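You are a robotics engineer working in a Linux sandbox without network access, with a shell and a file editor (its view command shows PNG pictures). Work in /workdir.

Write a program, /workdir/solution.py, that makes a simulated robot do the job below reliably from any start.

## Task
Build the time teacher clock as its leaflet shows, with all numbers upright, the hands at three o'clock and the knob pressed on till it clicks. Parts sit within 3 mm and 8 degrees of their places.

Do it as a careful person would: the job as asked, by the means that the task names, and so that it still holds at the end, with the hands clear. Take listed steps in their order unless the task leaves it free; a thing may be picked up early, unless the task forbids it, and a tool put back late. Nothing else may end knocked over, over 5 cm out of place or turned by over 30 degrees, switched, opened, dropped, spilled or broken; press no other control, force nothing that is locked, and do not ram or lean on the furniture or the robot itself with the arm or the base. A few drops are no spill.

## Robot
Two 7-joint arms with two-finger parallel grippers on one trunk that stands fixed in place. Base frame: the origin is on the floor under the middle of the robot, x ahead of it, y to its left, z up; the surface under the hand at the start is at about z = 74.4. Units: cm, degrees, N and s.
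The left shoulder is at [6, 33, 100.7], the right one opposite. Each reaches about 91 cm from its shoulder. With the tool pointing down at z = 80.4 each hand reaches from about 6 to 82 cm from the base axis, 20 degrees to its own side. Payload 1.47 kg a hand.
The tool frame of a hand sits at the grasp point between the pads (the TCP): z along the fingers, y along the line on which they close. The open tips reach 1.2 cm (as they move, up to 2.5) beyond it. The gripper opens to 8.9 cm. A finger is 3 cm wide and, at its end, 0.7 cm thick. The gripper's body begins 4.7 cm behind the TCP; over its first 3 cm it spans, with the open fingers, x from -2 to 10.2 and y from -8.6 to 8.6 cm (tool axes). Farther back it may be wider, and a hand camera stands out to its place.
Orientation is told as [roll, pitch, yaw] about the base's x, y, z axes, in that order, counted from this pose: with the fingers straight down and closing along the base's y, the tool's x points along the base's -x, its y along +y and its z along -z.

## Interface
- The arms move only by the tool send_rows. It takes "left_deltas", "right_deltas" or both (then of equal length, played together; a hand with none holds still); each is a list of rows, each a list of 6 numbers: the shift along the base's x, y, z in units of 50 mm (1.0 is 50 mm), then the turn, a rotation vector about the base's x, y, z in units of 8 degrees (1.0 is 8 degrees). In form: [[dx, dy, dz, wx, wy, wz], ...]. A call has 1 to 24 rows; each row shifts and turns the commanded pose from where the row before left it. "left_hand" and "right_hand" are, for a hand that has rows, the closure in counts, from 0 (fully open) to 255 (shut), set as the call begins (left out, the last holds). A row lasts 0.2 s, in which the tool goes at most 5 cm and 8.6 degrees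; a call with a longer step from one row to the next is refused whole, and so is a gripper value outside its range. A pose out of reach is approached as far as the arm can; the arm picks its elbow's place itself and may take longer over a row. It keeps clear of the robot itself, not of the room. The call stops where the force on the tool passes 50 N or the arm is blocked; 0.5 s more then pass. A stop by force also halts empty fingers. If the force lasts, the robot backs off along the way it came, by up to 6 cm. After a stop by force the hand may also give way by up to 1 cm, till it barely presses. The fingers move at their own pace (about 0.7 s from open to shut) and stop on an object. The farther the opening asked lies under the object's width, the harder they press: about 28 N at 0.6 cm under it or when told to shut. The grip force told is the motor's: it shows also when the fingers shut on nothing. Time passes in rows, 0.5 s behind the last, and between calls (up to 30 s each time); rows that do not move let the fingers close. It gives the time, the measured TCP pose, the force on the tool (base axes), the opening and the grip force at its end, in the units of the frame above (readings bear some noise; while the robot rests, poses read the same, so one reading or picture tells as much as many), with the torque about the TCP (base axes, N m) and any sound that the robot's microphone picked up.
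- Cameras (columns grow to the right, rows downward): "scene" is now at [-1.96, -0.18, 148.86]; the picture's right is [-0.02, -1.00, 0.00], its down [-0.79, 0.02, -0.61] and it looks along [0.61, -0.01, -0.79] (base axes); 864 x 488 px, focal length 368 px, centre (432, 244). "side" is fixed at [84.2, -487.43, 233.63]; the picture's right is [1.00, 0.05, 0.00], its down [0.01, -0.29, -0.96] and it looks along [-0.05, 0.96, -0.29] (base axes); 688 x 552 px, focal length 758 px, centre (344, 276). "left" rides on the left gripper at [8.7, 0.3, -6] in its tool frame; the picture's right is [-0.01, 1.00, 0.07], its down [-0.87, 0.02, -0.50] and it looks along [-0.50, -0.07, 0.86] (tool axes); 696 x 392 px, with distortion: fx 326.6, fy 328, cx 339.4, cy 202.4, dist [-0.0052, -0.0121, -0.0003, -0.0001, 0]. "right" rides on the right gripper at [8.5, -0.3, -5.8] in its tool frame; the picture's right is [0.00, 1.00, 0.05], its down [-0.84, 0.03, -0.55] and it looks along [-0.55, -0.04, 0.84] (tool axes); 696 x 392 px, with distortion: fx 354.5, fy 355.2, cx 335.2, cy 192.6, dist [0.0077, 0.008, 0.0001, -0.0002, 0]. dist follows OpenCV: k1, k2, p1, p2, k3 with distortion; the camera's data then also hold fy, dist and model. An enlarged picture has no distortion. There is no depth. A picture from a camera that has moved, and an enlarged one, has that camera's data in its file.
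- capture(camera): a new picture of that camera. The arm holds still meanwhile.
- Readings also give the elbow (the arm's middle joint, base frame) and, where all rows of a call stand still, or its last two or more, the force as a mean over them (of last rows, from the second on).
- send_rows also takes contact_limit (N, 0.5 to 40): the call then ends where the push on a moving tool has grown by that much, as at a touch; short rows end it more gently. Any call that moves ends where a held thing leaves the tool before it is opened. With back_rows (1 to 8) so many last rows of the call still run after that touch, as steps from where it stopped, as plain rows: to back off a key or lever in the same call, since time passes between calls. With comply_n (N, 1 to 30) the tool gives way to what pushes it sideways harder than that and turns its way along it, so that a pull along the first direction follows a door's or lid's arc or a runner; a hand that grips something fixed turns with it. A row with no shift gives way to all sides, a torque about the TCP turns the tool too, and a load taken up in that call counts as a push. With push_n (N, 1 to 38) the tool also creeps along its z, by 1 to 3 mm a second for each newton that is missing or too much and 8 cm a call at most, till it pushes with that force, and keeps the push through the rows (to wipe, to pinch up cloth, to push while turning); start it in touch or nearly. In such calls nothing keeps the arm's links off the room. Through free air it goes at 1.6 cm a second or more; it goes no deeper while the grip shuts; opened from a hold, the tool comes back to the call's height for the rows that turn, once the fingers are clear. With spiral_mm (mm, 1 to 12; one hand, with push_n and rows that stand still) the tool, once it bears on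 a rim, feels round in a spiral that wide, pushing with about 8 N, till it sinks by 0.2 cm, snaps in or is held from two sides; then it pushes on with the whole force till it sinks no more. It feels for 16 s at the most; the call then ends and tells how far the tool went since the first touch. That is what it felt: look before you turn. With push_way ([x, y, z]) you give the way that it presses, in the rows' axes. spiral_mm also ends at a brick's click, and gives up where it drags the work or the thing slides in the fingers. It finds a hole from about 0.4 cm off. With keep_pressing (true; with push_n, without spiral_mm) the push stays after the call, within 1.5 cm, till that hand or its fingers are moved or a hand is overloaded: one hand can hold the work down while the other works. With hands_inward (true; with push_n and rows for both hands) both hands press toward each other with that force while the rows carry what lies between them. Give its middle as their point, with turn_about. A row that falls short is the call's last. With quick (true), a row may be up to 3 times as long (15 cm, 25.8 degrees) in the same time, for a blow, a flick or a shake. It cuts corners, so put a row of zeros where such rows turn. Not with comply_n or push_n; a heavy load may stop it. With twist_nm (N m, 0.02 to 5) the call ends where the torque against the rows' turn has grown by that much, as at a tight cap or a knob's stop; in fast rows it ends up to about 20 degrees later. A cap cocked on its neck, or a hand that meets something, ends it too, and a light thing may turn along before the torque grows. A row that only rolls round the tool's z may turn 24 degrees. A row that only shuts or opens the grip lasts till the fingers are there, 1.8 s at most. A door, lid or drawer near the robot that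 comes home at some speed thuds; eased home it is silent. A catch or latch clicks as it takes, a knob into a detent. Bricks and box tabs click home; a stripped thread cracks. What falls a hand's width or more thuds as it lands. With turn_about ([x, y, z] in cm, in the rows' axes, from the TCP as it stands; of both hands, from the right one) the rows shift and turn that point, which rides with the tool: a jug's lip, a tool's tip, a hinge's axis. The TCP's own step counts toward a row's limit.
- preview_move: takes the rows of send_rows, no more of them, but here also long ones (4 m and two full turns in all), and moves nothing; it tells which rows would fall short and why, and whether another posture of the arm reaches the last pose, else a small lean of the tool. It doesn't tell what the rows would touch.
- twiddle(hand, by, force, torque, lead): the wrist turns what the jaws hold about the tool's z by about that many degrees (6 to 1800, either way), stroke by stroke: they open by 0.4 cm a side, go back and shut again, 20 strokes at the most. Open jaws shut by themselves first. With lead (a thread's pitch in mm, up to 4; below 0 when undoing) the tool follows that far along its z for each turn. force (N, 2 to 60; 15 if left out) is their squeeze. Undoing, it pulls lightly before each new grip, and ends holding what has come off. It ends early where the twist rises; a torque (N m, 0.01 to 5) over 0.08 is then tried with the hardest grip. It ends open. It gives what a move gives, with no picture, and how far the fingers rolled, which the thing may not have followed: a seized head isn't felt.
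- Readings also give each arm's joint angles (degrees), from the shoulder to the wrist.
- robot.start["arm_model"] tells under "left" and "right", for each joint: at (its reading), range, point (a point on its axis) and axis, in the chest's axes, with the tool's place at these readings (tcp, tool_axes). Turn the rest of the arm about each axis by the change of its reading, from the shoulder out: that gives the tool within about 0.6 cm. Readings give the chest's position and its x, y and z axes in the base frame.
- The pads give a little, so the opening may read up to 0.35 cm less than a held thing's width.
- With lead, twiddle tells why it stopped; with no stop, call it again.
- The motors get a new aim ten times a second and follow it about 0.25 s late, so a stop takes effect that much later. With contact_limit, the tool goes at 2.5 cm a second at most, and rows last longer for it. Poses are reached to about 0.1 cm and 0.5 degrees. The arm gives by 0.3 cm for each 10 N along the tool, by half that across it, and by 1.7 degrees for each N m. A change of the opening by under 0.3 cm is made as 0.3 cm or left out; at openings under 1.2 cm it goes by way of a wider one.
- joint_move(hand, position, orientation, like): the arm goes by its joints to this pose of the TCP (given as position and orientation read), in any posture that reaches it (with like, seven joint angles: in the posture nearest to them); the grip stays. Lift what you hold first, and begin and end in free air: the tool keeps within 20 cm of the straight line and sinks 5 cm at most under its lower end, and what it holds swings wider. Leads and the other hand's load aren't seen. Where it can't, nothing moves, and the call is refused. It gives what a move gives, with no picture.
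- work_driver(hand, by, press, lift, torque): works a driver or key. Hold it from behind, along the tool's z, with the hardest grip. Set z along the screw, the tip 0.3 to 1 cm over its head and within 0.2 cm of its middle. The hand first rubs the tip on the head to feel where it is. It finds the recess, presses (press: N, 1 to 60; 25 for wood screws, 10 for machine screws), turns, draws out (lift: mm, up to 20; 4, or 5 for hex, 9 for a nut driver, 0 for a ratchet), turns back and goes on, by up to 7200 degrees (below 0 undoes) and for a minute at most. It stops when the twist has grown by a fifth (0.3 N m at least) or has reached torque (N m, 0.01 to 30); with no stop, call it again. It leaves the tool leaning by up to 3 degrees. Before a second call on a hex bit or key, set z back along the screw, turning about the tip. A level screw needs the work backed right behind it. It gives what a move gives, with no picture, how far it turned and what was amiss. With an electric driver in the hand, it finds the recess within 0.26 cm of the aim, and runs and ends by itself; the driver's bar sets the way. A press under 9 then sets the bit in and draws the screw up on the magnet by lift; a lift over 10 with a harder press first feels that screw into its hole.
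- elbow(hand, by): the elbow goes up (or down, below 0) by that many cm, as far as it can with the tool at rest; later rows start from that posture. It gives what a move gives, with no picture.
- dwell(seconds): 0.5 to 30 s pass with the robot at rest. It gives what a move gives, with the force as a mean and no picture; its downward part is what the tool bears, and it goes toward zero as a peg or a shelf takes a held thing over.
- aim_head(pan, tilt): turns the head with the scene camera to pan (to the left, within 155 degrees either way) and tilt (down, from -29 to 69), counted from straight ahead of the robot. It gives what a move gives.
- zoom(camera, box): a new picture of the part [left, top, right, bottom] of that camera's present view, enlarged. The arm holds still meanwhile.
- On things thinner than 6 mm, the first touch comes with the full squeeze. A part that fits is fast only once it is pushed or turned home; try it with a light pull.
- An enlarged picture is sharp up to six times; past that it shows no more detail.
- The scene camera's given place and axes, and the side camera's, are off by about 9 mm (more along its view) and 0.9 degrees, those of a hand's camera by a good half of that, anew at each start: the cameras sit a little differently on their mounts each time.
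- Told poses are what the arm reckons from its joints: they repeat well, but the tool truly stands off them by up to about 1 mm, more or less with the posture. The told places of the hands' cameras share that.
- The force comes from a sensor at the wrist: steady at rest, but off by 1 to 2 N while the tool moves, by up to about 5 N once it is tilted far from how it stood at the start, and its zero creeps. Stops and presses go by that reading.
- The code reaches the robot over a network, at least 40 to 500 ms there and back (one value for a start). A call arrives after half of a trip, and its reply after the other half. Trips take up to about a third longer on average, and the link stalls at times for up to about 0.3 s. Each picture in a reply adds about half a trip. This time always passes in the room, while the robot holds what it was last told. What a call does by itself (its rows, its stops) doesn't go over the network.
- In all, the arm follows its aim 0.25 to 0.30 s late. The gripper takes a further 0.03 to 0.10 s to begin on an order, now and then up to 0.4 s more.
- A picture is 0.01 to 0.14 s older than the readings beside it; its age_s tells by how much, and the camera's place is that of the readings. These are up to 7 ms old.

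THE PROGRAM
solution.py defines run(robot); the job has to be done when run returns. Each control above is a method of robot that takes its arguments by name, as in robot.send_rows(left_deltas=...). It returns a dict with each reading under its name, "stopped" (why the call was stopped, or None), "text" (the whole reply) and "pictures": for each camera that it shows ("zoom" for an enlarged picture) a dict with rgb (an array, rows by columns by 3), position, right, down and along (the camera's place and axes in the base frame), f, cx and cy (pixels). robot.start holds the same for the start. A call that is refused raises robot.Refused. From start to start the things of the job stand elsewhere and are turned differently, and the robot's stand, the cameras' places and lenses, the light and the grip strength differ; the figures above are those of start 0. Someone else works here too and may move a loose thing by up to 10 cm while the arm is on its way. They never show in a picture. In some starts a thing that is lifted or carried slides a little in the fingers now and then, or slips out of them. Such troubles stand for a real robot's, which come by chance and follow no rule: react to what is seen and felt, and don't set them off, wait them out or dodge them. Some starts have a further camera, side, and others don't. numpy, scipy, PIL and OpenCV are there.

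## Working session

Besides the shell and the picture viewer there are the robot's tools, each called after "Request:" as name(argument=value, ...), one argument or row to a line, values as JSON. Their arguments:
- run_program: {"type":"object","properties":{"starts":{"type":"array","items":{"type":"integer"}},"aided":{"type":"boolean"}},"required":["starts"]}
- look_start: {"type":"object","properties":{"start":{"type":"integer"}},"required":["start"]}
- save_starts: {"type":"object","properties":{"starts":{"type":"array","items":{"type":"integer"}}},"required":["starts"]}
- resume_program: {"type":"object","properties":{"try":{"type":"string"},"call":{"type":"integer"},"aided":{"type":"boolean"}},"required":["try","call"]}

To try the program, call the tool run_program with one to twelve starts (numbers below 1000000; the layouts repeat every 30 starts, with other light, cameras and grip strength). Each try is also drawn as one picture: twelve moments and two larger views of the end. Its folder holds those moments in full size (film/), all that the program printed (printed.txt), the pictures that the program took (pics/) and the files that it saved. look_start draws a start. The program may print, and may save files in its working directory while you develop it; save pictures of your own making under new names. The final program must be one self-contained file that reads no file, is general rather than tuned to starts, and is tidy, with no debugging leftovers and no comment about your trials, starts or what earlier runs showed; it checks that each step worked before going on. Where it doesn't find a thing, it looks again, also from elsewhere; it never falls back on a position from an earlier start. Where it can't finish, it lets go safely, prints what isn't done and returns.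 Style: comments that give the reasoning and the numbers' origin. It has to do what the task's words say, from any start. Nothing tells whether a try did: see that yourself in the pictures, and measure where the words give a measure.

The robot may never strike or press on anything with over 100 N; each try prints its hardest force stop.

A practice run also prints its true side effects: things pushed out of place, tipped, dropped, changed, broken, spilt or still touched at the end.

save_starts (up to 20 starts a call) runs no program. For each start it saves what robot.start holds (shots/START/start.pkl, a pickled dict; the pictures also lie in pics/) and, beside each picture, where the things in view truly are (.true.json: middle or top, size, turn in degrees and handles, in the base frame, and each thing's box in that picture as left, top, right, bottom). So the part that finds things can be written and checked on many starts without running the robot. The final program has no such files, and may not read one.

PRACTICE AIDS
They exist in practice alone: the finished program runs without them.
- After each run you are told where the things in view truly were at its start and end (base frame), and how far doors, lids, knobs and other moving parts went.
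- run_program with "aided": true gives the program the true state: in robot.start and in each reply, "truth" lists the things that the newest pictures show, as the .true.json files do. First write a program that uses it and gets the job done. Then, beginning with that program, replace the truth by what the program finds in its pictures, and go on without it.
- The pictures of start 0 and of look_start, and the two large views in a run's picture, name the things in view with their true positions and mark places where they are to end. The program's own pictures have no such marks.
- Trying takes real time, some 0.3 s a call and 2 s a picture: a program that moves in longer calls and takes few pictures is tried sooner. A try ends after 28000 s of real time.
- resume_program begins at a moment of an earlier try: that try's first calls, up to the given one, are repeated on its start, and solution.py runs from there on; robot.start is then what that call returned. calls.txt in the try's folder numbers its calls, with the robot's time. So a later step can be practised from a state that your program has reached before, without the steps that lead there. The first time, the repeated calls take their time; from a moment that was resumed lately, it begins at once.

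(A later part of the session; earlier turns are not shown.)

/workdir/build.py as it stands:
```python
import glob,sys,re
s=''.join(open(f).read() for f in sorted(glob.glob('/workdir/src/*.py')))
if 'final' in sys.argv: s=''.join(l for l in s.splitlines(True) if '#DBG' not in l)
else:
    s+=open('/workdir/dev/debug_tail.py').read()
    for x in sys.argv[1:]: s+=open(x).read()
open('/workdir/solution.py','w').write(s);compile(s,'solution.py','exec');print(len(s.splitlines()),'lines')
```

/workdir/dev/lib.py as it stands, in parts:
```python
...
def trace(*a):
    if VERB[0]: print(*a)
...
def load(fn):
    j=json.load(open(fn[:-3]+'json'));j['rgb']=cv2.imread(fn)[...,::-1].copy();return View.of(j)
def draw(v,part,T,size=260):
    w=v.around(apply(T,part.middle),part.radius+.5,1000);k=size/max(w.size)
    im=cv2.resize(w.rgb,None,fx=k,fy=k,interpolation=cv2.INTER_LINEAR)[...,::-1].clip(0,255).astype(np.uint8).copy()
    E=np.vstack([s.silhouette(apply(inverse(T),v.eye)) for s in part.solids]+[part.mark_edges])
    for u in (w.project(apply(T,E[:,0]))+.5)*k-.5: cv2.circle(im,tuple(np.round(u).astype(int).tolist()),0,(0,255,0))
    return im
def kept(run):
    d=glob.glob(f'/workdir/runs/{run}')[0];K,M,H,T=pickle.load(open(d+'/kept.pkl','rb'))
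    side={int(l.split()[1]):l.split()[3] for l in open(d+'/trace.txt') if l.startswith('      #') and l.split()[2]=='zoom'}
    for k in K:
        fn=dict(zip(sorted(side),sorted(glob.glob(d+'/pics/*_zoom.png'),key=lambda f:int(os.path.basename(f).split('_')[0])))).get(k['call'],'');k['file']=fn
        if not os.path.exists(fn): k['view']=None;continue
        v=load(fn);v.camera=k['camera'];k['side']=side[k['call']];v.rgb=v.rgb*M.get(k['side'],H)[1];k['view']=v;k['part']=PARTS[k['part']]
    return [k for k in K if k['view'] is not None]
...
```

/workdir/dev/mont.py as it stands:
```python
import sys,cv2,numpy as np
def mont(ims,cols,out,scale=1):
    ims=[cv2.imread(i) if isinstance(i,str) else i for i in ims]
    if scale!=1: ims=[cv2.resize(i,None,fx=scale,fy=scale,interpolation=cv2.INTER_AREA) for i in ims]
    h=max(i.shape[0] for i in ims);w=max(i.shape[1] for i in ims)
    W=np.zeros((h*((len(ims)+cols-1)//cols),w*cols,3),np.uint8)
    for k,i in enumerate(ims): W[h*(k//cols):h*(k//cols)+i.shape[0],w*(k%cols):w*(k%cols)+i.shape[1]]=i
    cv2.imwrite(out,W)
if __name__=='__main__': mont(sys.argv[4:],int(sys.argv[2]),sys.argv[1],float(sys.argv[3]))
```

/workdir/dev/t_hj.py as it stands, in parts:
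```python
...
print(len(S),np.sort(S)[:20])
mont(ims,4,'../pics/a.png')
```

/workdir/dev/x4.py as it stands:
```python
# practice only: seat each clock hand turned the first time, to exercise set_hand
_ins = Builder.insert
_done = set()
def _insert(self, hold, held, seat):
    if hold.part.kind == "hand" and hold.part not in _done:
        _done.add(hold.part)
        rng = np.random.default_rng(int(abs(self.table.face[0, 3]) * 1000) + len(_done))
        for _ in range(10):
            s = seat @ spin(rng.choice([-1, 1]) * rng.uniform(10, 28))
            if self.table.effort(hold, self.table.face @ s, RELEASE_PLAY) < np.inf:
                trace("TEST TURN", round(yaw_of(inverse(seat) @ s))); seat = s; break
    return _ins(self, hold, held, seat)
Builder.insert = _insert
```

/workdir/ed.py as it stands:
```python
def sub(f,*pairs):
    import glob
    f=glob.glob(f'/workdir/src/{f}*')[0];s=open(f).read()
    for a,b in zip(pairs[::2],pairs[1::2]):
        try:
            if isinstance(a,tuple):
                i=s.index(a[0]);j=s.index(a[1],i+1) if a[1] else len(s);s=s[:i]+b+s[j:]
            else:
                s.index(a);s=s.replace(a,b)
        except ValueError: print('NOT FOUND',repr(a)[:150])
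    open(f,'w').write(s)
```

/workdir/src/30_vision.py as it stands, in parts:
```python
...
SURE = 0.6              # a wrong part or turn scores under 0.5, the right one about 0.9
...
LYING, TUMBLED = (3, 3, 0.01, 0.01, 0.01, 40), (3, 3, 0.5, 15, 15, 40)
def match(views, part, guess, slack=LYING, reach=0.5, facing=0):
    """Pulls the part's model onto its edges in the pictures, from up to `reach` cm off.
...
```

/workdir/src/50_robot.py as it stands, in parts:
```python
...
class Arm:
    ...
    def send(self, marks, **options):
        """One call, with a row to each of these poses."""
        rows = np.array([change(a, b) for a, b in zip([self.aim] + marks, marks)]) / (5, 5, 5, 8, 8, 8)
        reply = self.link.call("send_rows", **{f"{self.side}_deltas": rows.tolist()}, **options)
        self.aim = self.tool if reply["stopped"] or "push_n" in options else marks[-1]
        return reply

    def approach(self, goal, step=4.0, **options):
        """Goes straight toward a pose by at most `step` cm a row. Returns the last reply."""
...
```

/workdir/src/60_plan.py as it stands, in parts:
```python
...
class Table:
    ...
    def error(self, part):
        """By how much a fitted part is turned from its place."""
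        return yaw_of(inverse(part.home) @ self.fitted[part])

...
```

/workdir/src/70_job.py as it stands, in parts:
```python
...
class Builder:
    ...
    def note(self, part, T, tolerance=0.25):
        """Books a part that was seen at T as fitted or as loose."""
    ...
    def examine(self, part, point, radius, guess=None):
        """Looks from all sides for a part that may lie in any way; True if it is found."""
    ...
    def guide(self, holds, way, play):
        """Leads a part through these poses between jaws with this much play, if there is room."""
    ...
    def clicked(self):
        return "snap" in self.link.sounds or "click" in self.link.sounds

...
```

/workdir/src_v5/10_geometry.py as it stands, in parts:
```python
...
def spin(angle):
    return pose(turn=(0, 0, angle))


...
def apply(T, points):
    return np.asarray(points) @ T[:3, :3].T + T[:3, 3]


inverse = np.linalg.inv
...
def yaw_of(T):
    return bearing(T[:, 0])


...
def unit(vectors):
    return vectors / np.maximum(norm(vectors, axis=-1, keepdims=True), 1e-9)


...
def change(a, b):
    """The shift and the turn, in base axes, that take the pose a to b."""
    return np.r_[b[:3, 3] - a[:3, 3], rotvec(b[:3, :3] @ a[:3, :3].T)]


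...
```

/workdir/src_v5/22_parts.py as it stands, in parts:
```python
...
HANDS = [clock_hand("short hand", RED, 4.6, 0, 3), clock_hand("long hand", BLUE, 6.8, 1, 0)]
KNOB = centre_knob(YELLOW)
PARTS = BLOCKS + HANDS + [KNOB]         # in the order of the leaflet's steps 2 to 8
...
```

```bash
cd /workdir; for s in 48 63 64 65; do echo == $s; grep -h "TEST\|SWING\|TROUBLE\|confirm .* hand\|examine .* hand\|^short\|^long\|^centre\|^ head" runs/029_start$s/trace.txt | sed 's/confirm //; s/ hand//; s/  */ /g; s/0\././g' | head -42 | tr '\n' '|'; echo; done; awk '/SWING/{n++} n==2' runs/029_start63/trace.txt | grep -v "dwell\|zoom" | cut -c1-260 | head -11
```

```text
== 48
 head 60 [ . . . .43 -.04 . ]| head 60 [ .18 .04 -. .23 -.35 -.01]|TROUBLE the right arm was stopped in row 8 (right): the held thing left the tool; the commanded pose is now the measured one |short|TEST TURN -16| short .57 [ .14 .07 -14.27]| short .73 [ .05 .07 -14.73]| SWING short| short .73 [-.05 -.02 .04]|long|TEST TURN -18| long .96 [ -. -.02 -18.82]| long .67 [ .14 .32 -19.56]| examine long [58.2 5.2 78.4] .76 (array([58.21, 5.31, 78.04]), 10, 169)| SWING long| short .73 [ .03 -.03 -.52]| long .76 [ .03 -.1 -2.47]| long .6 [ .05 .15 -18.92]| SWING long| short .69 [ .01 -.04 -.57]| long .77 [ .02 -.08 -2.32]| long .68 [ .14 .31 -19.75]| examine long [58.1 5.4 78.4] .69 (array([58.37, 5.24, 78.4 ]), 35, 161)|long| long .11 [ -.89 -.63 -15.08]| examine long [49. 27. 75.9] .82 (array([48.76, 26.98, 74.82]), 2, 147)| long .94 [-.01 -.04 -.3 ]|centre knob| short .66 [-.07 .04 .54]| long .64 [ .04 -.09 -1.48]|
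== 63
 head 58 [ . . . .64 -.81 -. ]| head 59 [-.09 1.19 2.01 .63 -.83 .58]|short|TROUBLE the right arm was stopped in row 2 (right): the held thing left the tool; the commanded pose is now the measured one |short|TEST TURN -13| short .69 [ .13 .09 -12.85]| short .67 [ . .1 -11.47]| SWING short| short .92 [ .03 .06 -3.38]|long|TEST TURN -12| long .93 [ .01 . -13.78]| long .73 [ -.07 .07 -14.1 ]| SWING long| short .92 [ .06 .05 -3.77]| long .73 [ -.55 .54 -19.23]| long .74 [ -.02 .1 -14.06]| long .73 [ -.07 .05 -14. ]| SWING long| short .9 [ .05 .05 -3.69]| long .73 [ -.52 .54 -19.39]| long .74 [ -.04 .07 -14.09]| long .73 [ -.07 .05 -14.11]| SWING long| short .9 [ .05 .05 -3.69]| long .73 [ -.53 .52 -19.21]| long .74 [ -.05 .1 -14.16]| long .74 [ -.06 .07 -14.11]| SWING long| short .93 [ .05 .05 -3.62]| long .73 [ -.55 .54 -19.21]| long .71 [ -.06 .09 -14.07]|TROUBLE thes do not stay at three o'clock | short .94 [ .06 .04 -3.85]| long .74 [ -.53 .54 -19.34]| long .74 [ -.03 .08 -13.98]| long .75 [ -.04 .09 -14.12]| SWING long| short .89 [ .05 .05 -3.65]| long .74 [ -.55 .54 -19.28]| long .74 [ -.03 .08 -14.04]|
== 64
 head 58 [. . . .62 .79 . ]| head 58 [-1.25 .45 -1.61 .62 .8 -.35]|short|TEST TURN -25| short .88 [ .08 .02 -25.06]| short .7 [ .09 -.04 -24.64]| SWING short| short .76 [-.02 -.03 -1.19]|long|TEST TURN 15| long .97 [ .01 -.01 14.27]| long .65 [-.2 .03 11.4 ]| examine long [63.8 -1.5 77.5] .75 (array([63.69, -1.47, 77.19]), 9, -65)| SWING long| short .77 [ .02 -.13 -2.94]| long .65 [-.69 -.36 16.61]| long .71 [-.11 -.01 12.73]| long .65 [-.19 .1 1.21]| examine long [63.8 -1.5 77.5] .81 (array([63.7 , -1.46, 77.15]), 9, -66)| SWING long| short .76 [-.03 -.15 -2.49]| long .52 [-.72 -.35 15.77]| long .64 [-.19 .08 9.63]| examine long [63.7 -1.4 77.5] .75 (array([63.7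 , -1.48, 77.14]), 9, -66)| long .65 [-.2 .12 9.37]| examine long [63.8 -1.4 77.5] .77 (array([63.7 , -1.49, 77.15]), 9, -66)| SWING long| short .77 [-.04 -.16 -3.69]| long .55 [-.71 -.36 16.14]| long .62 [-.22 .08 9.89]| examine long [63.8 -1.4 77.5] .77 (array([63.69, -1.46, 77.16]), 9, -66)| long .63 [-.18 .05 1.65]| examine long [63.8 -1.4 77.5] .77 (array([63.69, -1.48, 77.15]), 9, -66)| SWING long| short .75 [-.03 -.16 -4.36]| long .53 [-.75 -.29 13.09]| long .67 [-.17 .02 8.79]| examine long [63.7 -1.4 77.5] .74 (array([63.69, -1.47, 77.15]), 9, -69)|TROUBLE thes do not stay at three o'clock | short .78 [-.07 -.11 -3.56]| long .55 [-.75 -.3 13.26]| long .64 [-.18 .05 8.09]|
== 65
 head 60 [ . . . -.37 .26 -. ]| head 60 [-1.18 -1.36 -.43 -.37 .26 -.41]|short|TEST TURN -14| short .71 [ .08 -. -14.66]| short .65 [ -.01 -.02 -12.98]| SWING short| short .83 [ .02 .05 -1.99]|long|TEST TURN 18| long .94 [-.03 -.01 19.21]| long .81 [-.12 -.02 18.62]| SWING long| short .86 [-.01 .04 -1.5 ]| long .58 [-.82 -.47 21.94]| long .82 [-.1 .01 18.37]| long .81 [-.11 -.01 18.24]| SWING long| short .85 [ .01 .05 -1.85]| long .59 [-.88 -.2 18.73]| long .81 [-.12 .02 18.23]| long .81 [-.1 -. 18.27]| SWING long| short .85 [-.01 .05 -1.63]| long .58 [-.86 -.33 2.19]| long .8 [-.12 .01 18.33]| long .81 [-.1 -.01 18.17]| SWING long| short .85 [-.01 .04 -1.99]| long .61 [-.89 -.15 17.26]| long .79 [-.14 -. 17.42]|TROUBLE thes do not stay at three o'clock | short .85 [-.01 .04 -1.9 ]| long .61 [-.89 -.15 17.21]| long .77 [-.13 .01 17.36]| long .78 [-.14 -.02 17.41]| SWING long| short .86 [-.02 .03 -1.94]| long .63 [-.89 -.14 17.16]| long .77 [-.11 .01 17.21]| long .78 [-.12 -.04 17.18]| SWING long|
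  SWING long hand
      # 492 join l 0 {} t 764.7 [72.35, 0.29, 82.92] [0.2, 15.0, 145.1] q [ 25  53   0  66   3  47 -11] el [ 30  22 114] F [0.4, -0.1, 0.2] gap 6.0 0.0 
      # 493 send l 1 {'left_hand': 183} t 766.0 [72.34, 0.28, 82.92] [0.2, 15.0, 145.1] q [ 25  53   0  66   3  47 -11] el [ 30  22 114] F [0.4, -0.3, 0.2] gap 2.48 0.1 
      # 494 send l 1 {'contact_limit': 5} t 768.0 [72.36, 0.22, 79.5] [0.2, 14.9, 145.1] q [ 25  56   1  66   3  44 -11] el [ 30  21 113] F [0.7, -0.2, 0.1] gap 2.48 0.1 
      # 495 send l 1 {'left_hand': 209} t 769.3 [72.37, 0.17, 79.51] [-0.1, 14.8, 145.4] q [ 26  56   0  66   3  44 -11] el [ 30  21 113] F [0.6, -0.2, 0.1] gap 1.6 0.2 
      # 496 send l 2 {'contact_limit': 8} t 770.5 [72.95, 1.27, 79.58] [-0.1, 15.1, 159.9] q [29 56 -5 66  3 43  4] el [ 30  20 113] F [0.4, -0.4, -0.2] gap 1.6 0.1 
      # 497 send l 1 {'left_hand': 183} t 771.6 [72.96, 1.3, 79.56] [-0.2, 15.1, 159.9] q [29 56 -5 66  3 43  4] el [ 30  20 113] F [0.6, -0.2, -0.1] gap 2.48 0.0 
      # 498 send l 3 {} t 773.0 [72.98, 1.37, 86.92] [-0.2, 15.1, 159.9] q [29 50 -5 64  3 51  4] el [ 29  21 115] F [0.8, -0.3, -0.3] gap 2.48 0.1 
      # 499 join l 0 {} t 776.8 [36.04, 31.01, 121.69] [-0.1, -0.2, 39.9] q [   4  -26    0  100    0  106 -136] el [ -2  34 129] F [0.7, -0.1, -0.2] gap 2.48 0.1 
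      # 500 capture scene
  face 53 [-0.06 -0.    0.01 -0.04]
```

```bash
cd /workdir; awk '/^centre knob/{n++} n>=1' runs/029_start65/trace.txt | grep  "TEST\|SWING\|TROUBLE\|confirm .* hand\|confirm c\|examine .* hand\|^short\|^long\|^centre" | sed 's/confirm //; s/  */ /g' | head -22 | tr '\n' '|'; cd dev; cat > t_tmp.py <<'EOF'
from lib import *
K=kept('029_start65')
i=[n for n,k in enumerate(K) if k['part'] is KNOB and k['tag']=='jaws'][0]
ims=[]
E=[k for k in K[i:] if k['tag']=='exam' and k['part'] is HANDS[0]]
H=[k for k in K[i:] if k['tag']=='home' and k['part'] is HANDS[0] and k['side']!='scene']
print([k['call'] for k in H])
F=pickle.load(open('../runs/029_start65/kept.pkl','rb'))[3][1]
p=HANDS[0]
for n in range(0,min(len(E),20),4):
    V=[k['view'] for k in E[n:n+4]]
    s=match(V,p.visible,F@p.home,TUMBLED);print(E[n]['call'],s.score,change(F@p.home,s.pose).round(2))
    if n<12: ims+=[cv2.resize(draw(v,p.visible,s.pose),(260,260)) for v in V]
mont(ims,6,'../pics/a.png')
EOF
python3 t_tmp.py
```

```text
centre knob| centre knob 0.76 [ 0.03 -0.05 -5.58]| short hand 0.59 [ 0.02 -0.04 -5.39]| examine short hand [65.2 10.5 76. ] 0.3 (array([63.96, 7.68, 75.64]), 125, 157)| short hand 0.65 [-0.02 -0.06 -4.93]| examine short hand [64.4 7.6 75.4] 0.47 (array([65.21, 10.44, 75.43]), 3, 170)| long hand 0.68 [-0.08 0.02 6.53]| SWING long hand| long hand 0.34 [-0.73 0.09 2.48]| centre knob 0.96 [ 0.1 0. -0.22]| long hand 0.67 [-0.09 0.03 3.86]| long hand 0.68 [-0.11 0.04 3.87]| SWING long hand| long hand 0.35 [-0.74 0.12 2.24]| centre knob 0.96 [0.1 0.01 0.88]| long hand 0.68 [-0.09 0.05 3.79]|short hand|TROUBLE the short hand is nowhere to be seen |[1440, 1456]
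1428 0.5470115384086967 [  0.15  -0.03   0.16   1.51 -12.    -7.54]
1444 0.5992509908974171 [ -0.07  -0.07   0.48   6.21 -22.5   -5.06]
```

View /workdir/pics/a.png

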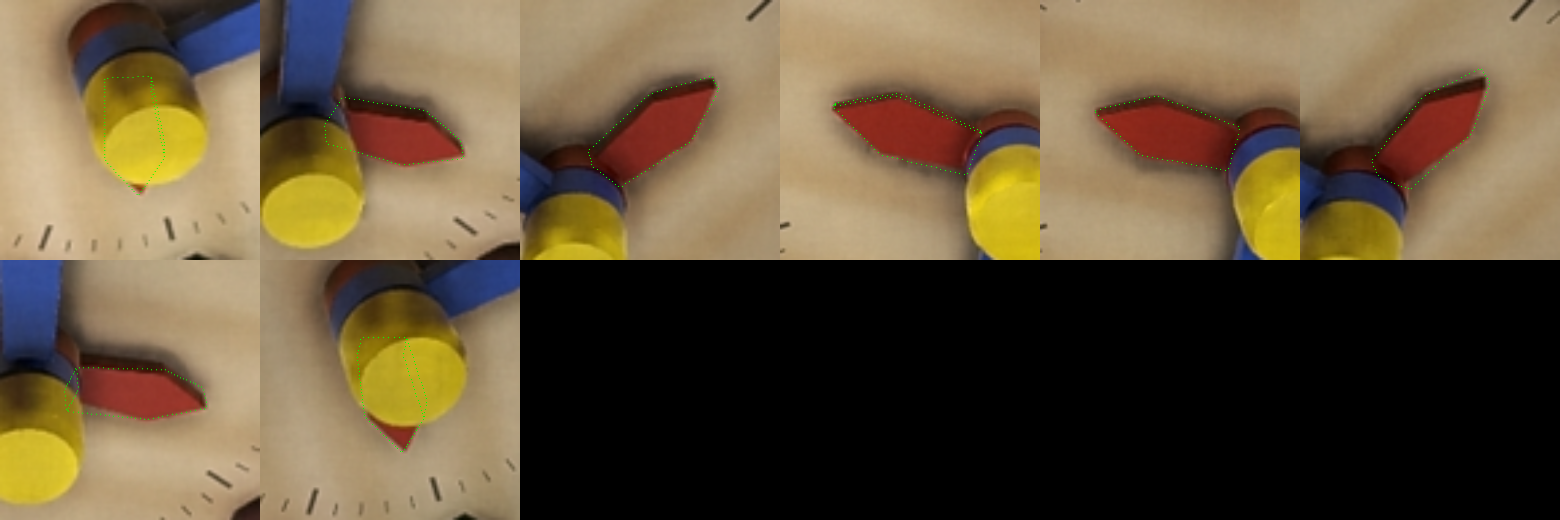

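```bash
cd /workdir; cat > /tmp/e.py <<'EOF'
from ed import sub
sub('30','''LYING, TUMBLED = (3, 3, 0.01, 0.01, 0.01, 40), (3, 3, 0.5, 15, 15, 40)
''','''LYING, TUMBLED = (3, 3, 0.01, 0.01, 0.01, 40), (3, 3, 0.5, 15, 15, 40)
PINNED = (3, 3, 0.5, 15, 0.3, 40)   # a clock hand on the pin can droop, but hardly roll
''')
sub('70',
('''        table, slack = self.table, LYING if''','''        trace("  confirm"'''),
'''        table, home = self.table, self.table.face @ part.home
        if part.kind == "hand":     # from behind, the knob hides the blade
            views = [view for view in views if unit(apply(inverse(home), view.eye))[1] > -0.4] or views
        slack = LYING if len(views) == 1 else PINNED if part.kind == "hand" else TUMBLED

        def turned(by):
            return match(views, part.visible, home @ spin(by), slack, facing=yaw_of(home) + by)

        seen = turned(0)
        if part.kind == "hand" and seen.score < SURE:
            seen = max(map(turned, range(0, 360, 8)))
''',
('''        for part in doubted[::-1]:''','''    def survey'''),
'''        for part in doubted[::-1]:  # it may only be hidden, as a hand is behind the knob
            self.recheck(part, seats[part])

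    def recheck(self, part, seat):
        """Looks from all sides at a part that was last seen in this seat."""
        table = self.table
        self.examine(part, apply(table.face @ part.home, part.middle), 4)
        # Nothing comes off the pin past a part above it, or once the knob has clicked.
        capped = self.clicked() or set(PARTS[PARTS.index(part):]) & set(table.fitted)
        if part.kind != "block" and part not in table.fitted and capped:
            self.note(part, table.face @ seat)

''',
('''        home, turn = self.table.face @ part.home''','''        if not self.guide(holds_of'''),
'''        # The fingertips go right down to the face, since the long blade droops that far till the
        # knob is on. They go 1.5 degrees past the hour, for the play at the jaws and the pin.
        low, turn = self.table.face @ spin(yaw_of(part.home)), self.table.error(part)
        angles = np.linspace(turn, -1.5 * np.sign(turn), 3 + int(abs(turn) / 9))
        arc = [low @ spin(angle) for angle in angles]
''',
'''                self.examine(part, apply(table.face @ part.home, part.middle), 3)
            if astray''','''                self.recheck(part, table.fitted[part])
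            if astray''',
'''        arm.send([T @ hold.grip for T in way[1:]], contact_limit=8)
''','''        for T in way[1:]:
            if arm.approach(T @ hold.grip, 0.4, contact_limit=8)["stopped"]:
                break
''')
EOF
PYTHONPATH=. python3 /tmp/e.py; python3 build.py dev/x4.py
```

```text
2152 lines
```

Request:
run_program(
  starts=[63,64,65,79],
)

```text
start 63: the program ran to its end; ended at 861 s after 557 calls; force stops 0; side effects: none; picture: runs/030_start63/film.png
truly, at the start (base frame, cm): wooden clock face middle [68.0, 3.2, 76.0], turned -110.0 degrees; number one block middle [73.5, 27.6, 74.5], turned -68.0 degrees; number two block middle [67.1, 42.0, 74.5], turned -86.0 degrees; number three block middle [55.9, -25.1, 74.5], turned 145.0 degrees; number four block middle [70.0, 35.8, 74.5], turned -127.0 degrees; number five block middle [57.5, 31.5, 74.5], turned -127.0 degrees; number six block middle [73.4, -37.2, 74.5], turned 65.0 degrees; number seven block middle [57.6, -13.7, 74.5], turned 161.0 degrees; number eight block middle [46.4, 18.0, 74.5], turned -60.0 degrees; number nine block middle [45.4, -3.8, 74.5], turned -177.0 degrees; number ten block middle [36.4, 21.6, 74.5], turned 77.0 degrees; number eleven block middle [75.0, -24.8, 74.5], turned -168.0 degrees; number twelve block middle [72.6, -13.1, 74.5], turned 70.0 degrees; short clock hand middle [60.6, -33.5, 73.9], turned -157.0 degrees; long clock hand middle [50.2, 35.3, 73.9], turned 20.0 degrees; centre knob middle [80.9, 34.8, 74.4], turned -69.0 degrees
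truly, at the end (base frame, cm): wooden clock face middle [68.1, 3.2, 76.0], turned -110.0 degrees; number one block middle [74.6, -4.5, 75.7], turned -110.0 degrees; number two block middle [69.8, -6.5, 75.7], turned -110.0 degrees; number three block middle [64.9, -6.1, 75.7], turned -110.0 degrees; number four block middle [60.6, -3.1, 75.7], turned -110.0 degrees; number five block middle [58.5, 1.4, 75.7], turned -110.0 degrees; number six block middle [58.8, 6.6, 75.7], turned -110.0 degrees; number seven block middle [61.8, 10.8, 75.7], turned -110.0 degrees; number eight block middle [66.4, 12.8, 75.7], turned -110.0 degrees; number nine block middle [71.5, 12.4, 75.7], turned -110.0 degrees; number ten block middle [75.6, 9.4, 75.7], turned -110.0 degrees; number eleven block middle [77.8, 4.9, 75.7], turned -110.0 degrees; number twelve block middle [77.1, -0.1, 75.7], turned -110.0 degrees; short clock hand middle [67.4, 1.6, 75.9], turned 159.0 degrees; long clock hand middle [70.7, 2.2, 76.9], turned -111.0 degrees; centre knob middle [68.1, 3.2, 78.5], turned -113.0 degrees
The clock is built: all parts are seen in their places and the knob has clicked.
cpu 24 calls 557

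start 64: the program ran to its end; ended at 782 s after 511 calls; force stops 0; side effects: none; picture: runs/030_start64/film.png
truly, at the start (base frame, cm): wooden clock face middle [63.8, -1.4, 76.6], turned -79.0 degrees; number one block middle [51.0, 37.0, 75.1], turned 105.0 degrees; number two block middle [44.9, -2.5, 75.1], turned -62.0 degrees; number three block middle [64.0, 23.1, 75.1], turned 31.0 degrees; number four block middle [62.0, -26.2, 75.1], turned -56.0 degrees; number five block middle [69.3, 38.2, 75.1], turned 155.0 degrees; number six block middle [43.3, -26.2, 75.1], turned -61.0 degrees; number seven block middle [70.8, 29.8, 75.1], turned -100.0 degrees; number eight block middle [47.1, -40.9, 75.1], turned 121.0 degrees; number nine block middle [38.1, 18.3, 75.1], turned -81.0 degrees; number ten block middle [42.8, 8.8, 75.1], turned 143.0 degrees; number eleven block middle [69.3, -26.7, 75.1], turned -119.0 degrees; number twelve block middle [72.9, 20.6, 75.1], turned -34.0 degrees; short clock hand middle [34.4, -3.1, 74.5], turned -117.0 degrees; long clock hand middle [63.8, 42.1, 74.5], turned -176.0 degrees; centre knob middle [42.7, 33.0, 74.9], turned -89.0 degrees
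truly, at the end (base frame, cm): wooden clock face middle [63.7, -1.4, 76.6], turned -78.0 degrees; number one block middle [73.3, -4.4, 76.3], turned -78.0 degrees; number two block middle [70.3, -8.8, 76.3], turned -78.0 degrees; number three block middle [65.9, -11.0, 76.3], turned -78.0 degrees; number four block middle [60.7, -10.7, 76.3], turned -78.0 degrees; number five block middle [56.4, -8.0, 76.3], turned -78.0 degrees; number six block middle [54.2, -3.4, 76.3], turned -78.0 degrees; number seven block middle [54.5, 1.6, 76.3], turned -78.0 degrees; number eight block middle [57.2, 5.9, 76.3], turned -78.0 degrees; number nine block middle [61.8, 8.2, 76.3], turned -78.0 degrees; number ten block middle [66.8, 7.9, 76.3], turned -79.0 degrees; number eleven block middle [71.1, 5.2, 76.3], turned -78.0 degrees; number twelve block middle [73.2, 0.6, 76.3], turned -78.0 degrees; short clock hand middle [64.0, -3.0, 76.5], turned -169.0 degrees; long clock hand middle [66.4, -0.8, 77.4], turned -76.0 degrees; centre knob middle [63.7, -1.4, 79.0], turned 173.0 degrees
The clock is built: all parts are seen in their places and the knob has clicked.
cpu 22 calls 511

start 65: the program ran to its end; ended at 753 s after 519 calls; force stops 0; side effects: none; picture: runs/030_start65/film.png
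truly, at the start (base frame, cm): wooden clock face middle [65.2, 10.5, 76.1], turned -94.0 degrees; number one block middle [37.9, -17.8, 74.6], turned 42.0 degrees; number two block middle [68.7, 53.5, 74.6], turned 106.0 degrees; number three block middle [41.1, 18.2, 74.6], turned -87.0 degrees; number four block middle [64.6, 27.0, 74.6], turned -174.0 degrees; number five block middle [42.2, -2.6, 74.6], turned 19.0 degrees; number six block middle [40.1, 22.9, 74.6], turned -61.0 degrees; number seven block middle [47.8, -8.4, 74.6], turned 151.0 degrees; number eight block middle [75.6, 26.5, 74.6], turned 55.0 degrees; number nine block middle [73.5, -14.5, 74.6], turned 62.0 degrees; number ten block middle [70.0, -7.0, 74.6], turned -48.0 degrees; number eleven block middle [55.3, -7.7, 74.6], turned -70.0 degrees; number twelve block middle [45.1, 4.1, 74.6], turned -163.0 degrees; short clock hand middle [65.4, -33.6, 74.0], turned -112.0 degrees; long clock hand middle [66.3, 44.7, 74.0], turned -138.0 degrees; centre knob middle [76.5, 36.0, 74.4], turned -127.0 degrees
truly, at the end (base frame, cm): wooden clock face middle [65.2, 10.5, 76.1], turned -94.0 degrees; number one block middle [73.5, 4.9, 75.8], turned -94.0 degrees; number two block middle [69.5, 1.6, 75.8], turned -94.0 degrees; number three block middle [64.6, 0.7, 75.8], turned -94.0 degrees; number four block middle [59.7, 2.4, 75.8], turned -94.0 degrees; number five block middle [56.4, 6.2, 75.8], turned -94.0 degrees; number six block middle [55.5, 11.2, 75.8], turned -94.0 degrees; number seven block middle [57.2, 16.0, 75.8], turned -94.0 degrees; number eight block middle [61.0, 19.3, 75.8], turned -94.0 degrees; number nine block middle [66.0, 20.2, 75.8], turned -94.0 degrees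; number ten block middle [70.8, 18.5, 75.8], turned -94.0 degrees; number eleven block middle [74.1, 14.7, 75.8], turned -94.0 degrees; number twelve block middle [74.8, 9.8, 75.8], turned -94.0 degrees; short clock hand middle [65.1, 8.7, 76.0], turned 175.0 degrees; long clock hand middle [68.0, 10.2, 76.9], turned -95.0 degrees; centre knob middle [65.2, 10.5, 78.5], turned 141.0 degrees
The clock is built: all parts are seen in their places and the knob has clicked.
cpu 23 calls 519

start 79: the program ran to its end; ended at 964 s after 538 calls; force stops 0; side effects: none; picture: runs/030_start79/film.png
truly, at the start (base frame, cm): wooden clock face middle [66.2, 4.5, 77.3], turned 78.0 degrees; number one block middle [42.4, -5.1, 75.8], turned 51.0 degrees; number two block middle [76.5, -26.6, 75.8], turned -80.0 degrees; number three block middle [70.1, -27.6, 75.8], turned 3.0 degrees; number four block middle [48.4, -16.5, 75.8], turned 1.0 degrees; number five block middle [66.7, 41.2, 75.8], turned -120.0 degrees; number six block middle [72.4, -17.4, 75.8], turned 98.0 degrees; number seven block middle [54.3, 32.5, 75.8], turned -176.0 degrees; number eight block middle [70.6, 36.6, 75.8], turned 125.0 degrees; number nine block middle [53.0, 26.6, 75.8], turned -6.0 degrees; number ten block middle [47.5, -37.2, 75.8], turned 139.0 degrees; number eleven block middle [75.7, 28.8, 75.8], turned -16.0 degrees; number twelve block middle [46.0, 34.3, 75.8], turned 38.0 degrees; short clock hand middle [57.3, -14.6, 75.2], turned 11.0 degrees; long clock hand middle [40.9, 14.1, 75.2], turned 61.0 degrees; centre knob middle [65.0, -39.9, 75.6], turned 54.0 degrees
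truly, at the end (base frame, cm): wooden clock face middle [66.3, 4.5, 77.3], turned 78.0 degrees; number one block middle [58.8, 11.1, 77.0], turned 78.0 degrees; number two block middle [63.3, 13.8, 77.0], turned 78.0 degrees; number three block middle [68.2, 14.1, 77.0], turned 78.0 degrees; number four block middle [72.9, 11.7, 77.0], turned 78.0 degrees; number five block middle [75.7, 7.5, 77.0], turned 78.0 degrees; number six block middle [76.0, 2.4, 77.0], turned 78.0 degrees; number seven block middle [73.7, -2.1, 77.0], turned 78.0 degrees; number eight block middle [69.3, -4.9, 77.0], turned 78.0 degrees; number nine block middle [64.3, -5.1, 77.0], turned 78.0 degrees; number ten block middle [59.8, -2.8, 77.0], turned 78.0 degrees; number eleven block middle [57.0, 1.4, 77.0], turned 78.0 degrees; number twelve block middle [57.0, 6.6, 77.0], turned 78.0 degrees; short clock hand middle [66.7, 6.1, 77.2], turned -10.0 degrees; long clock hand middle [63.6, 5.0, 78.2], turned 80.0 degrees; centre knob middle [66.3, 4.5, 79.7], turned 87.0 degrees
The clock is built: all parts are seen in their places and the knob has clicked.
cpu 23 calls 538
```

```bash
cd /workdir; rm -rf src_v6; cp -r src src_v6; cat build.py; python3 build.py final; python3 -m pyflakes solution.py 2>&1 | head; awk 'length>100{print FILENAME": "FNR": "$0}' src/*.py; grep -n "trace\|keep(\|DBG\|imwrite\|open(" solution.py; head -12 solution.py; sed -n 1,6p src/21_numerals.py | cut -c1-110; python3 - <<'EOF'
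import ast,re,collections
s=open('solution.py').read();t=ast.parse(s)
names=set()
for n in ast.walk(t):
    if isinstance(n,(ast.FunctionDef,ast.ClassDef)): names.add(n.name)
    if isinstance(n,ast.Name) and isinstance(n.ctx,ast.Store): names.add(n.id)
    if isinstance(n,ast.Attribute) and isinstance(n.ctx,ast.Store): names.add(n.attr)
used=collections.Counter()
for n in ast.walk(t):
    if isinstance(n,ast.Name) and isinstance(n.ctx,ast.Load): used[n.id]+=1
    if isinstance(n,ast.Attribute) and isinstance(n.ctx,ast.Load): used[n.attr]+=1
print('unused',[n for n in names if not used[n]])
for f in ast.walk(t):
    if isinstance(f,ast.FunctionDef):
        st={n.id for n in ast.walk(f) if isinstance(n,ast.Name) and isinstance(n.ctx,ast.Store)}|{a.arg for a in f.args.args}
        ld={n.id for n in ast.walk(f) if isinstance(n,ast.Name) and isinstance(n.ctx,ast.Load)}
        if st-ld-{'_','self'}: print(f.name,st-ld-{'_','self'})
EOF
```

```text
import glob,sys,re
s=''.join(open(f).read() for f in sorted(glob.glob('/workdir/src/*.py')))
if 'final' in sys.argv: s=''.join(l for l in s.splitlines(True) if '#DBG' not in l)
else:
    s+=open('/workdir/dev/debug_tail.py').read()
    for x in sys.argv[1:]: s+=open(x).read()
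open('/workdir/solution.py','w').write(s);compile(s,'solution.py','exec');print(len(s.splitlines()),'lines')
2070 lines
python3.13: No module named pyflakes
src/30_vision.py: 156:                 edges[i] = edges[i][sample(cover, view.project(apply(T, edges[i][:, :1])))[:, 0] < 0.1]
src/50_robot.py: 68:         self.model = {key: np.array(value) for key, value in link.readings["arm_model"][side].items()}
src/50_robot.py: 88:         T[:3, :3] = Rotation.from_euler("xyz", self.reading("orientation"), degrees=True).as_matrix()
src/50_robot.py: 119:         ahead = np.clip((span ** 2 + UPPER_ARM ** 2 - FOREARM ** 2) / (2 * span), -UPPER_ARM, UPPER_ARM)
src/50_robot.py: 167:             step = ease * (slopes.T @ np.linalg.solve(slopes * ease @ slopes.T + 1e-4 * np.eye(6), error))
src/50_robot.py: 168:             joints = np.clip(joints + step / max(1, norm(step) / 15), *(self.model["range"] + (3, -3)).T)
src/50_robot.py: 183:         rows = np.array([change(a, b) for a, b in zip([self.aim] + marks, marks)]) / (5, 5, 5, 8, 8, 8)
src/50_robot.py: 205:             raise Trouble(f"the {self.side} arm was {reply['stopped'] or 'at the end of its reach'}")
src/70_job.py: 88:             trace(" cal", round(arm.roll(tool)), round(lean_of(tool)), height, ticks and len(ticks.points))  #DBG
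src/70_job.py: 97:             errors = [view.seen_from(view.camera @ mount).project(apply(T, ticks.points)) - ticks.pixels
src/70_job.py: 118:             trace("  face", len(ticks.points), change(table.face, ticks.pose).round(2)[[0, 1, 2, 5]])  #DBG
src/70_job.py: 130:             table.face = face_by_pockets(view, pose(middle), np.arange(0, 360, 1.5), table.fitted, 3)
src/70_job.py: 134:             table.face = max((table.face @ spin(30 * hour) for hour in range(12)), key=lambda T: sum(
src/70_job.py: 157:             views = [view for view in views if unit(apply(inverse(home), view.eye))[1] > -0.4] or views
src/70_job.py: 166:         trace("  confirm", part.name, round(seen.score, 2), change(home, seen.pose).round(2)[[0, 1, 5]])  #DBG
src/70_job.py: 199:         trace("  examine", part.name, point.round(1), round(best.score, 2), best.pose is not None and (best.pose[:3, 3].round(2), round(tilt_of(best.pose)), round(yaw_of(best.pose))))  #DBG
src/70_job.py: 214:         marks = patches([view], part, np.r_[room.top.mean(0), room.z], 70, [2], table.unclaimed(part))
src/70_job.py: 251:             seen = find(view, part, np.r_[room.top.mean(0), room.z], 70, table.unclaimed(part, True))
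src/70_job.py: 252:             trace(" survey", part.name, seen.pose[:3, 3].round(1), round(yaw_of(seen.pose)), round(seen.score, 2))  #DBG
src/70_job.py: 271:                 seen = max(seen, find(view, part, expected[:3, 3], radius, self.table.unclaimed(part)))
src/70_job.py: 300:         trace("  jaws", round(seen.score, 2), change(lv @ tool @ held, lv @ seen.pose).round(2))  #DBG
src/70_job.py: 319:             trace("  lookout", change(near, arm.tool)[:2].round(), arm.sees(arm.tool, ticks, load).sum())  #DBG
src/70_job.py: 356:                         arm.approach(raised(arm.aim, ground + 2 - arm.aim[2, 3]), 0.2, contact_limit=4)
src/70_job.py: 462:             trace("  plan", hold.arm.side, "lean", round(lean_of(table.loose[hold.part] @ hold.grip)), "cost", round(move.cost, 2), "" if move.spot is None else move.spot[:2, 3].round(), "" if hold.exact else ("RESCUE", hold.part.name, round(tilt_of(move.spot))))  #DBG
src/70_job.py: 556:                 trace("  press", force, change(tool, arm.tool).round(2), arm.reading("force"), self.link.sounds)  #DBG
src/70_job.py: 597:                 trace("TROUBLE", trouble, "" if isinstance(trouble, Trouble) else traceback.format_exc())  #DBG
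import collections
import itertools
from dataclasses import dataclass

import cv2
import numpy as np
from scipy.optimize import least_squares
from scipy.spatial import ConvexHull
from scipy.spatial.transform import Rotation


class Trouble(Exception):
NUMERALS = {
    1: "-14,79 -50,56 -53,51 -52,30 -17,51 -15,50 -15,-54 -20,-56 -53,-56 -54,-79 53,-80 "
       "53,-56 18,-55 18,78 13,80",
    2: "-30,74 -39,67 -48,56 -54,34 -23,32 -14,49 0,54 10,53 16,48 20,40 20,31 10,13 -29,-22 "
       "-48,-44 -56,-58 -55,-79 55,-80 55,-53 -17,-53 -10,-43 33,-6 47,12 52,25 53,39 46,61 "
       "32,73 13,79 -12,79",
unused ['_', 'run', '__lt__']
leaflet_corners {'face'}
pieces {'wide'}
```

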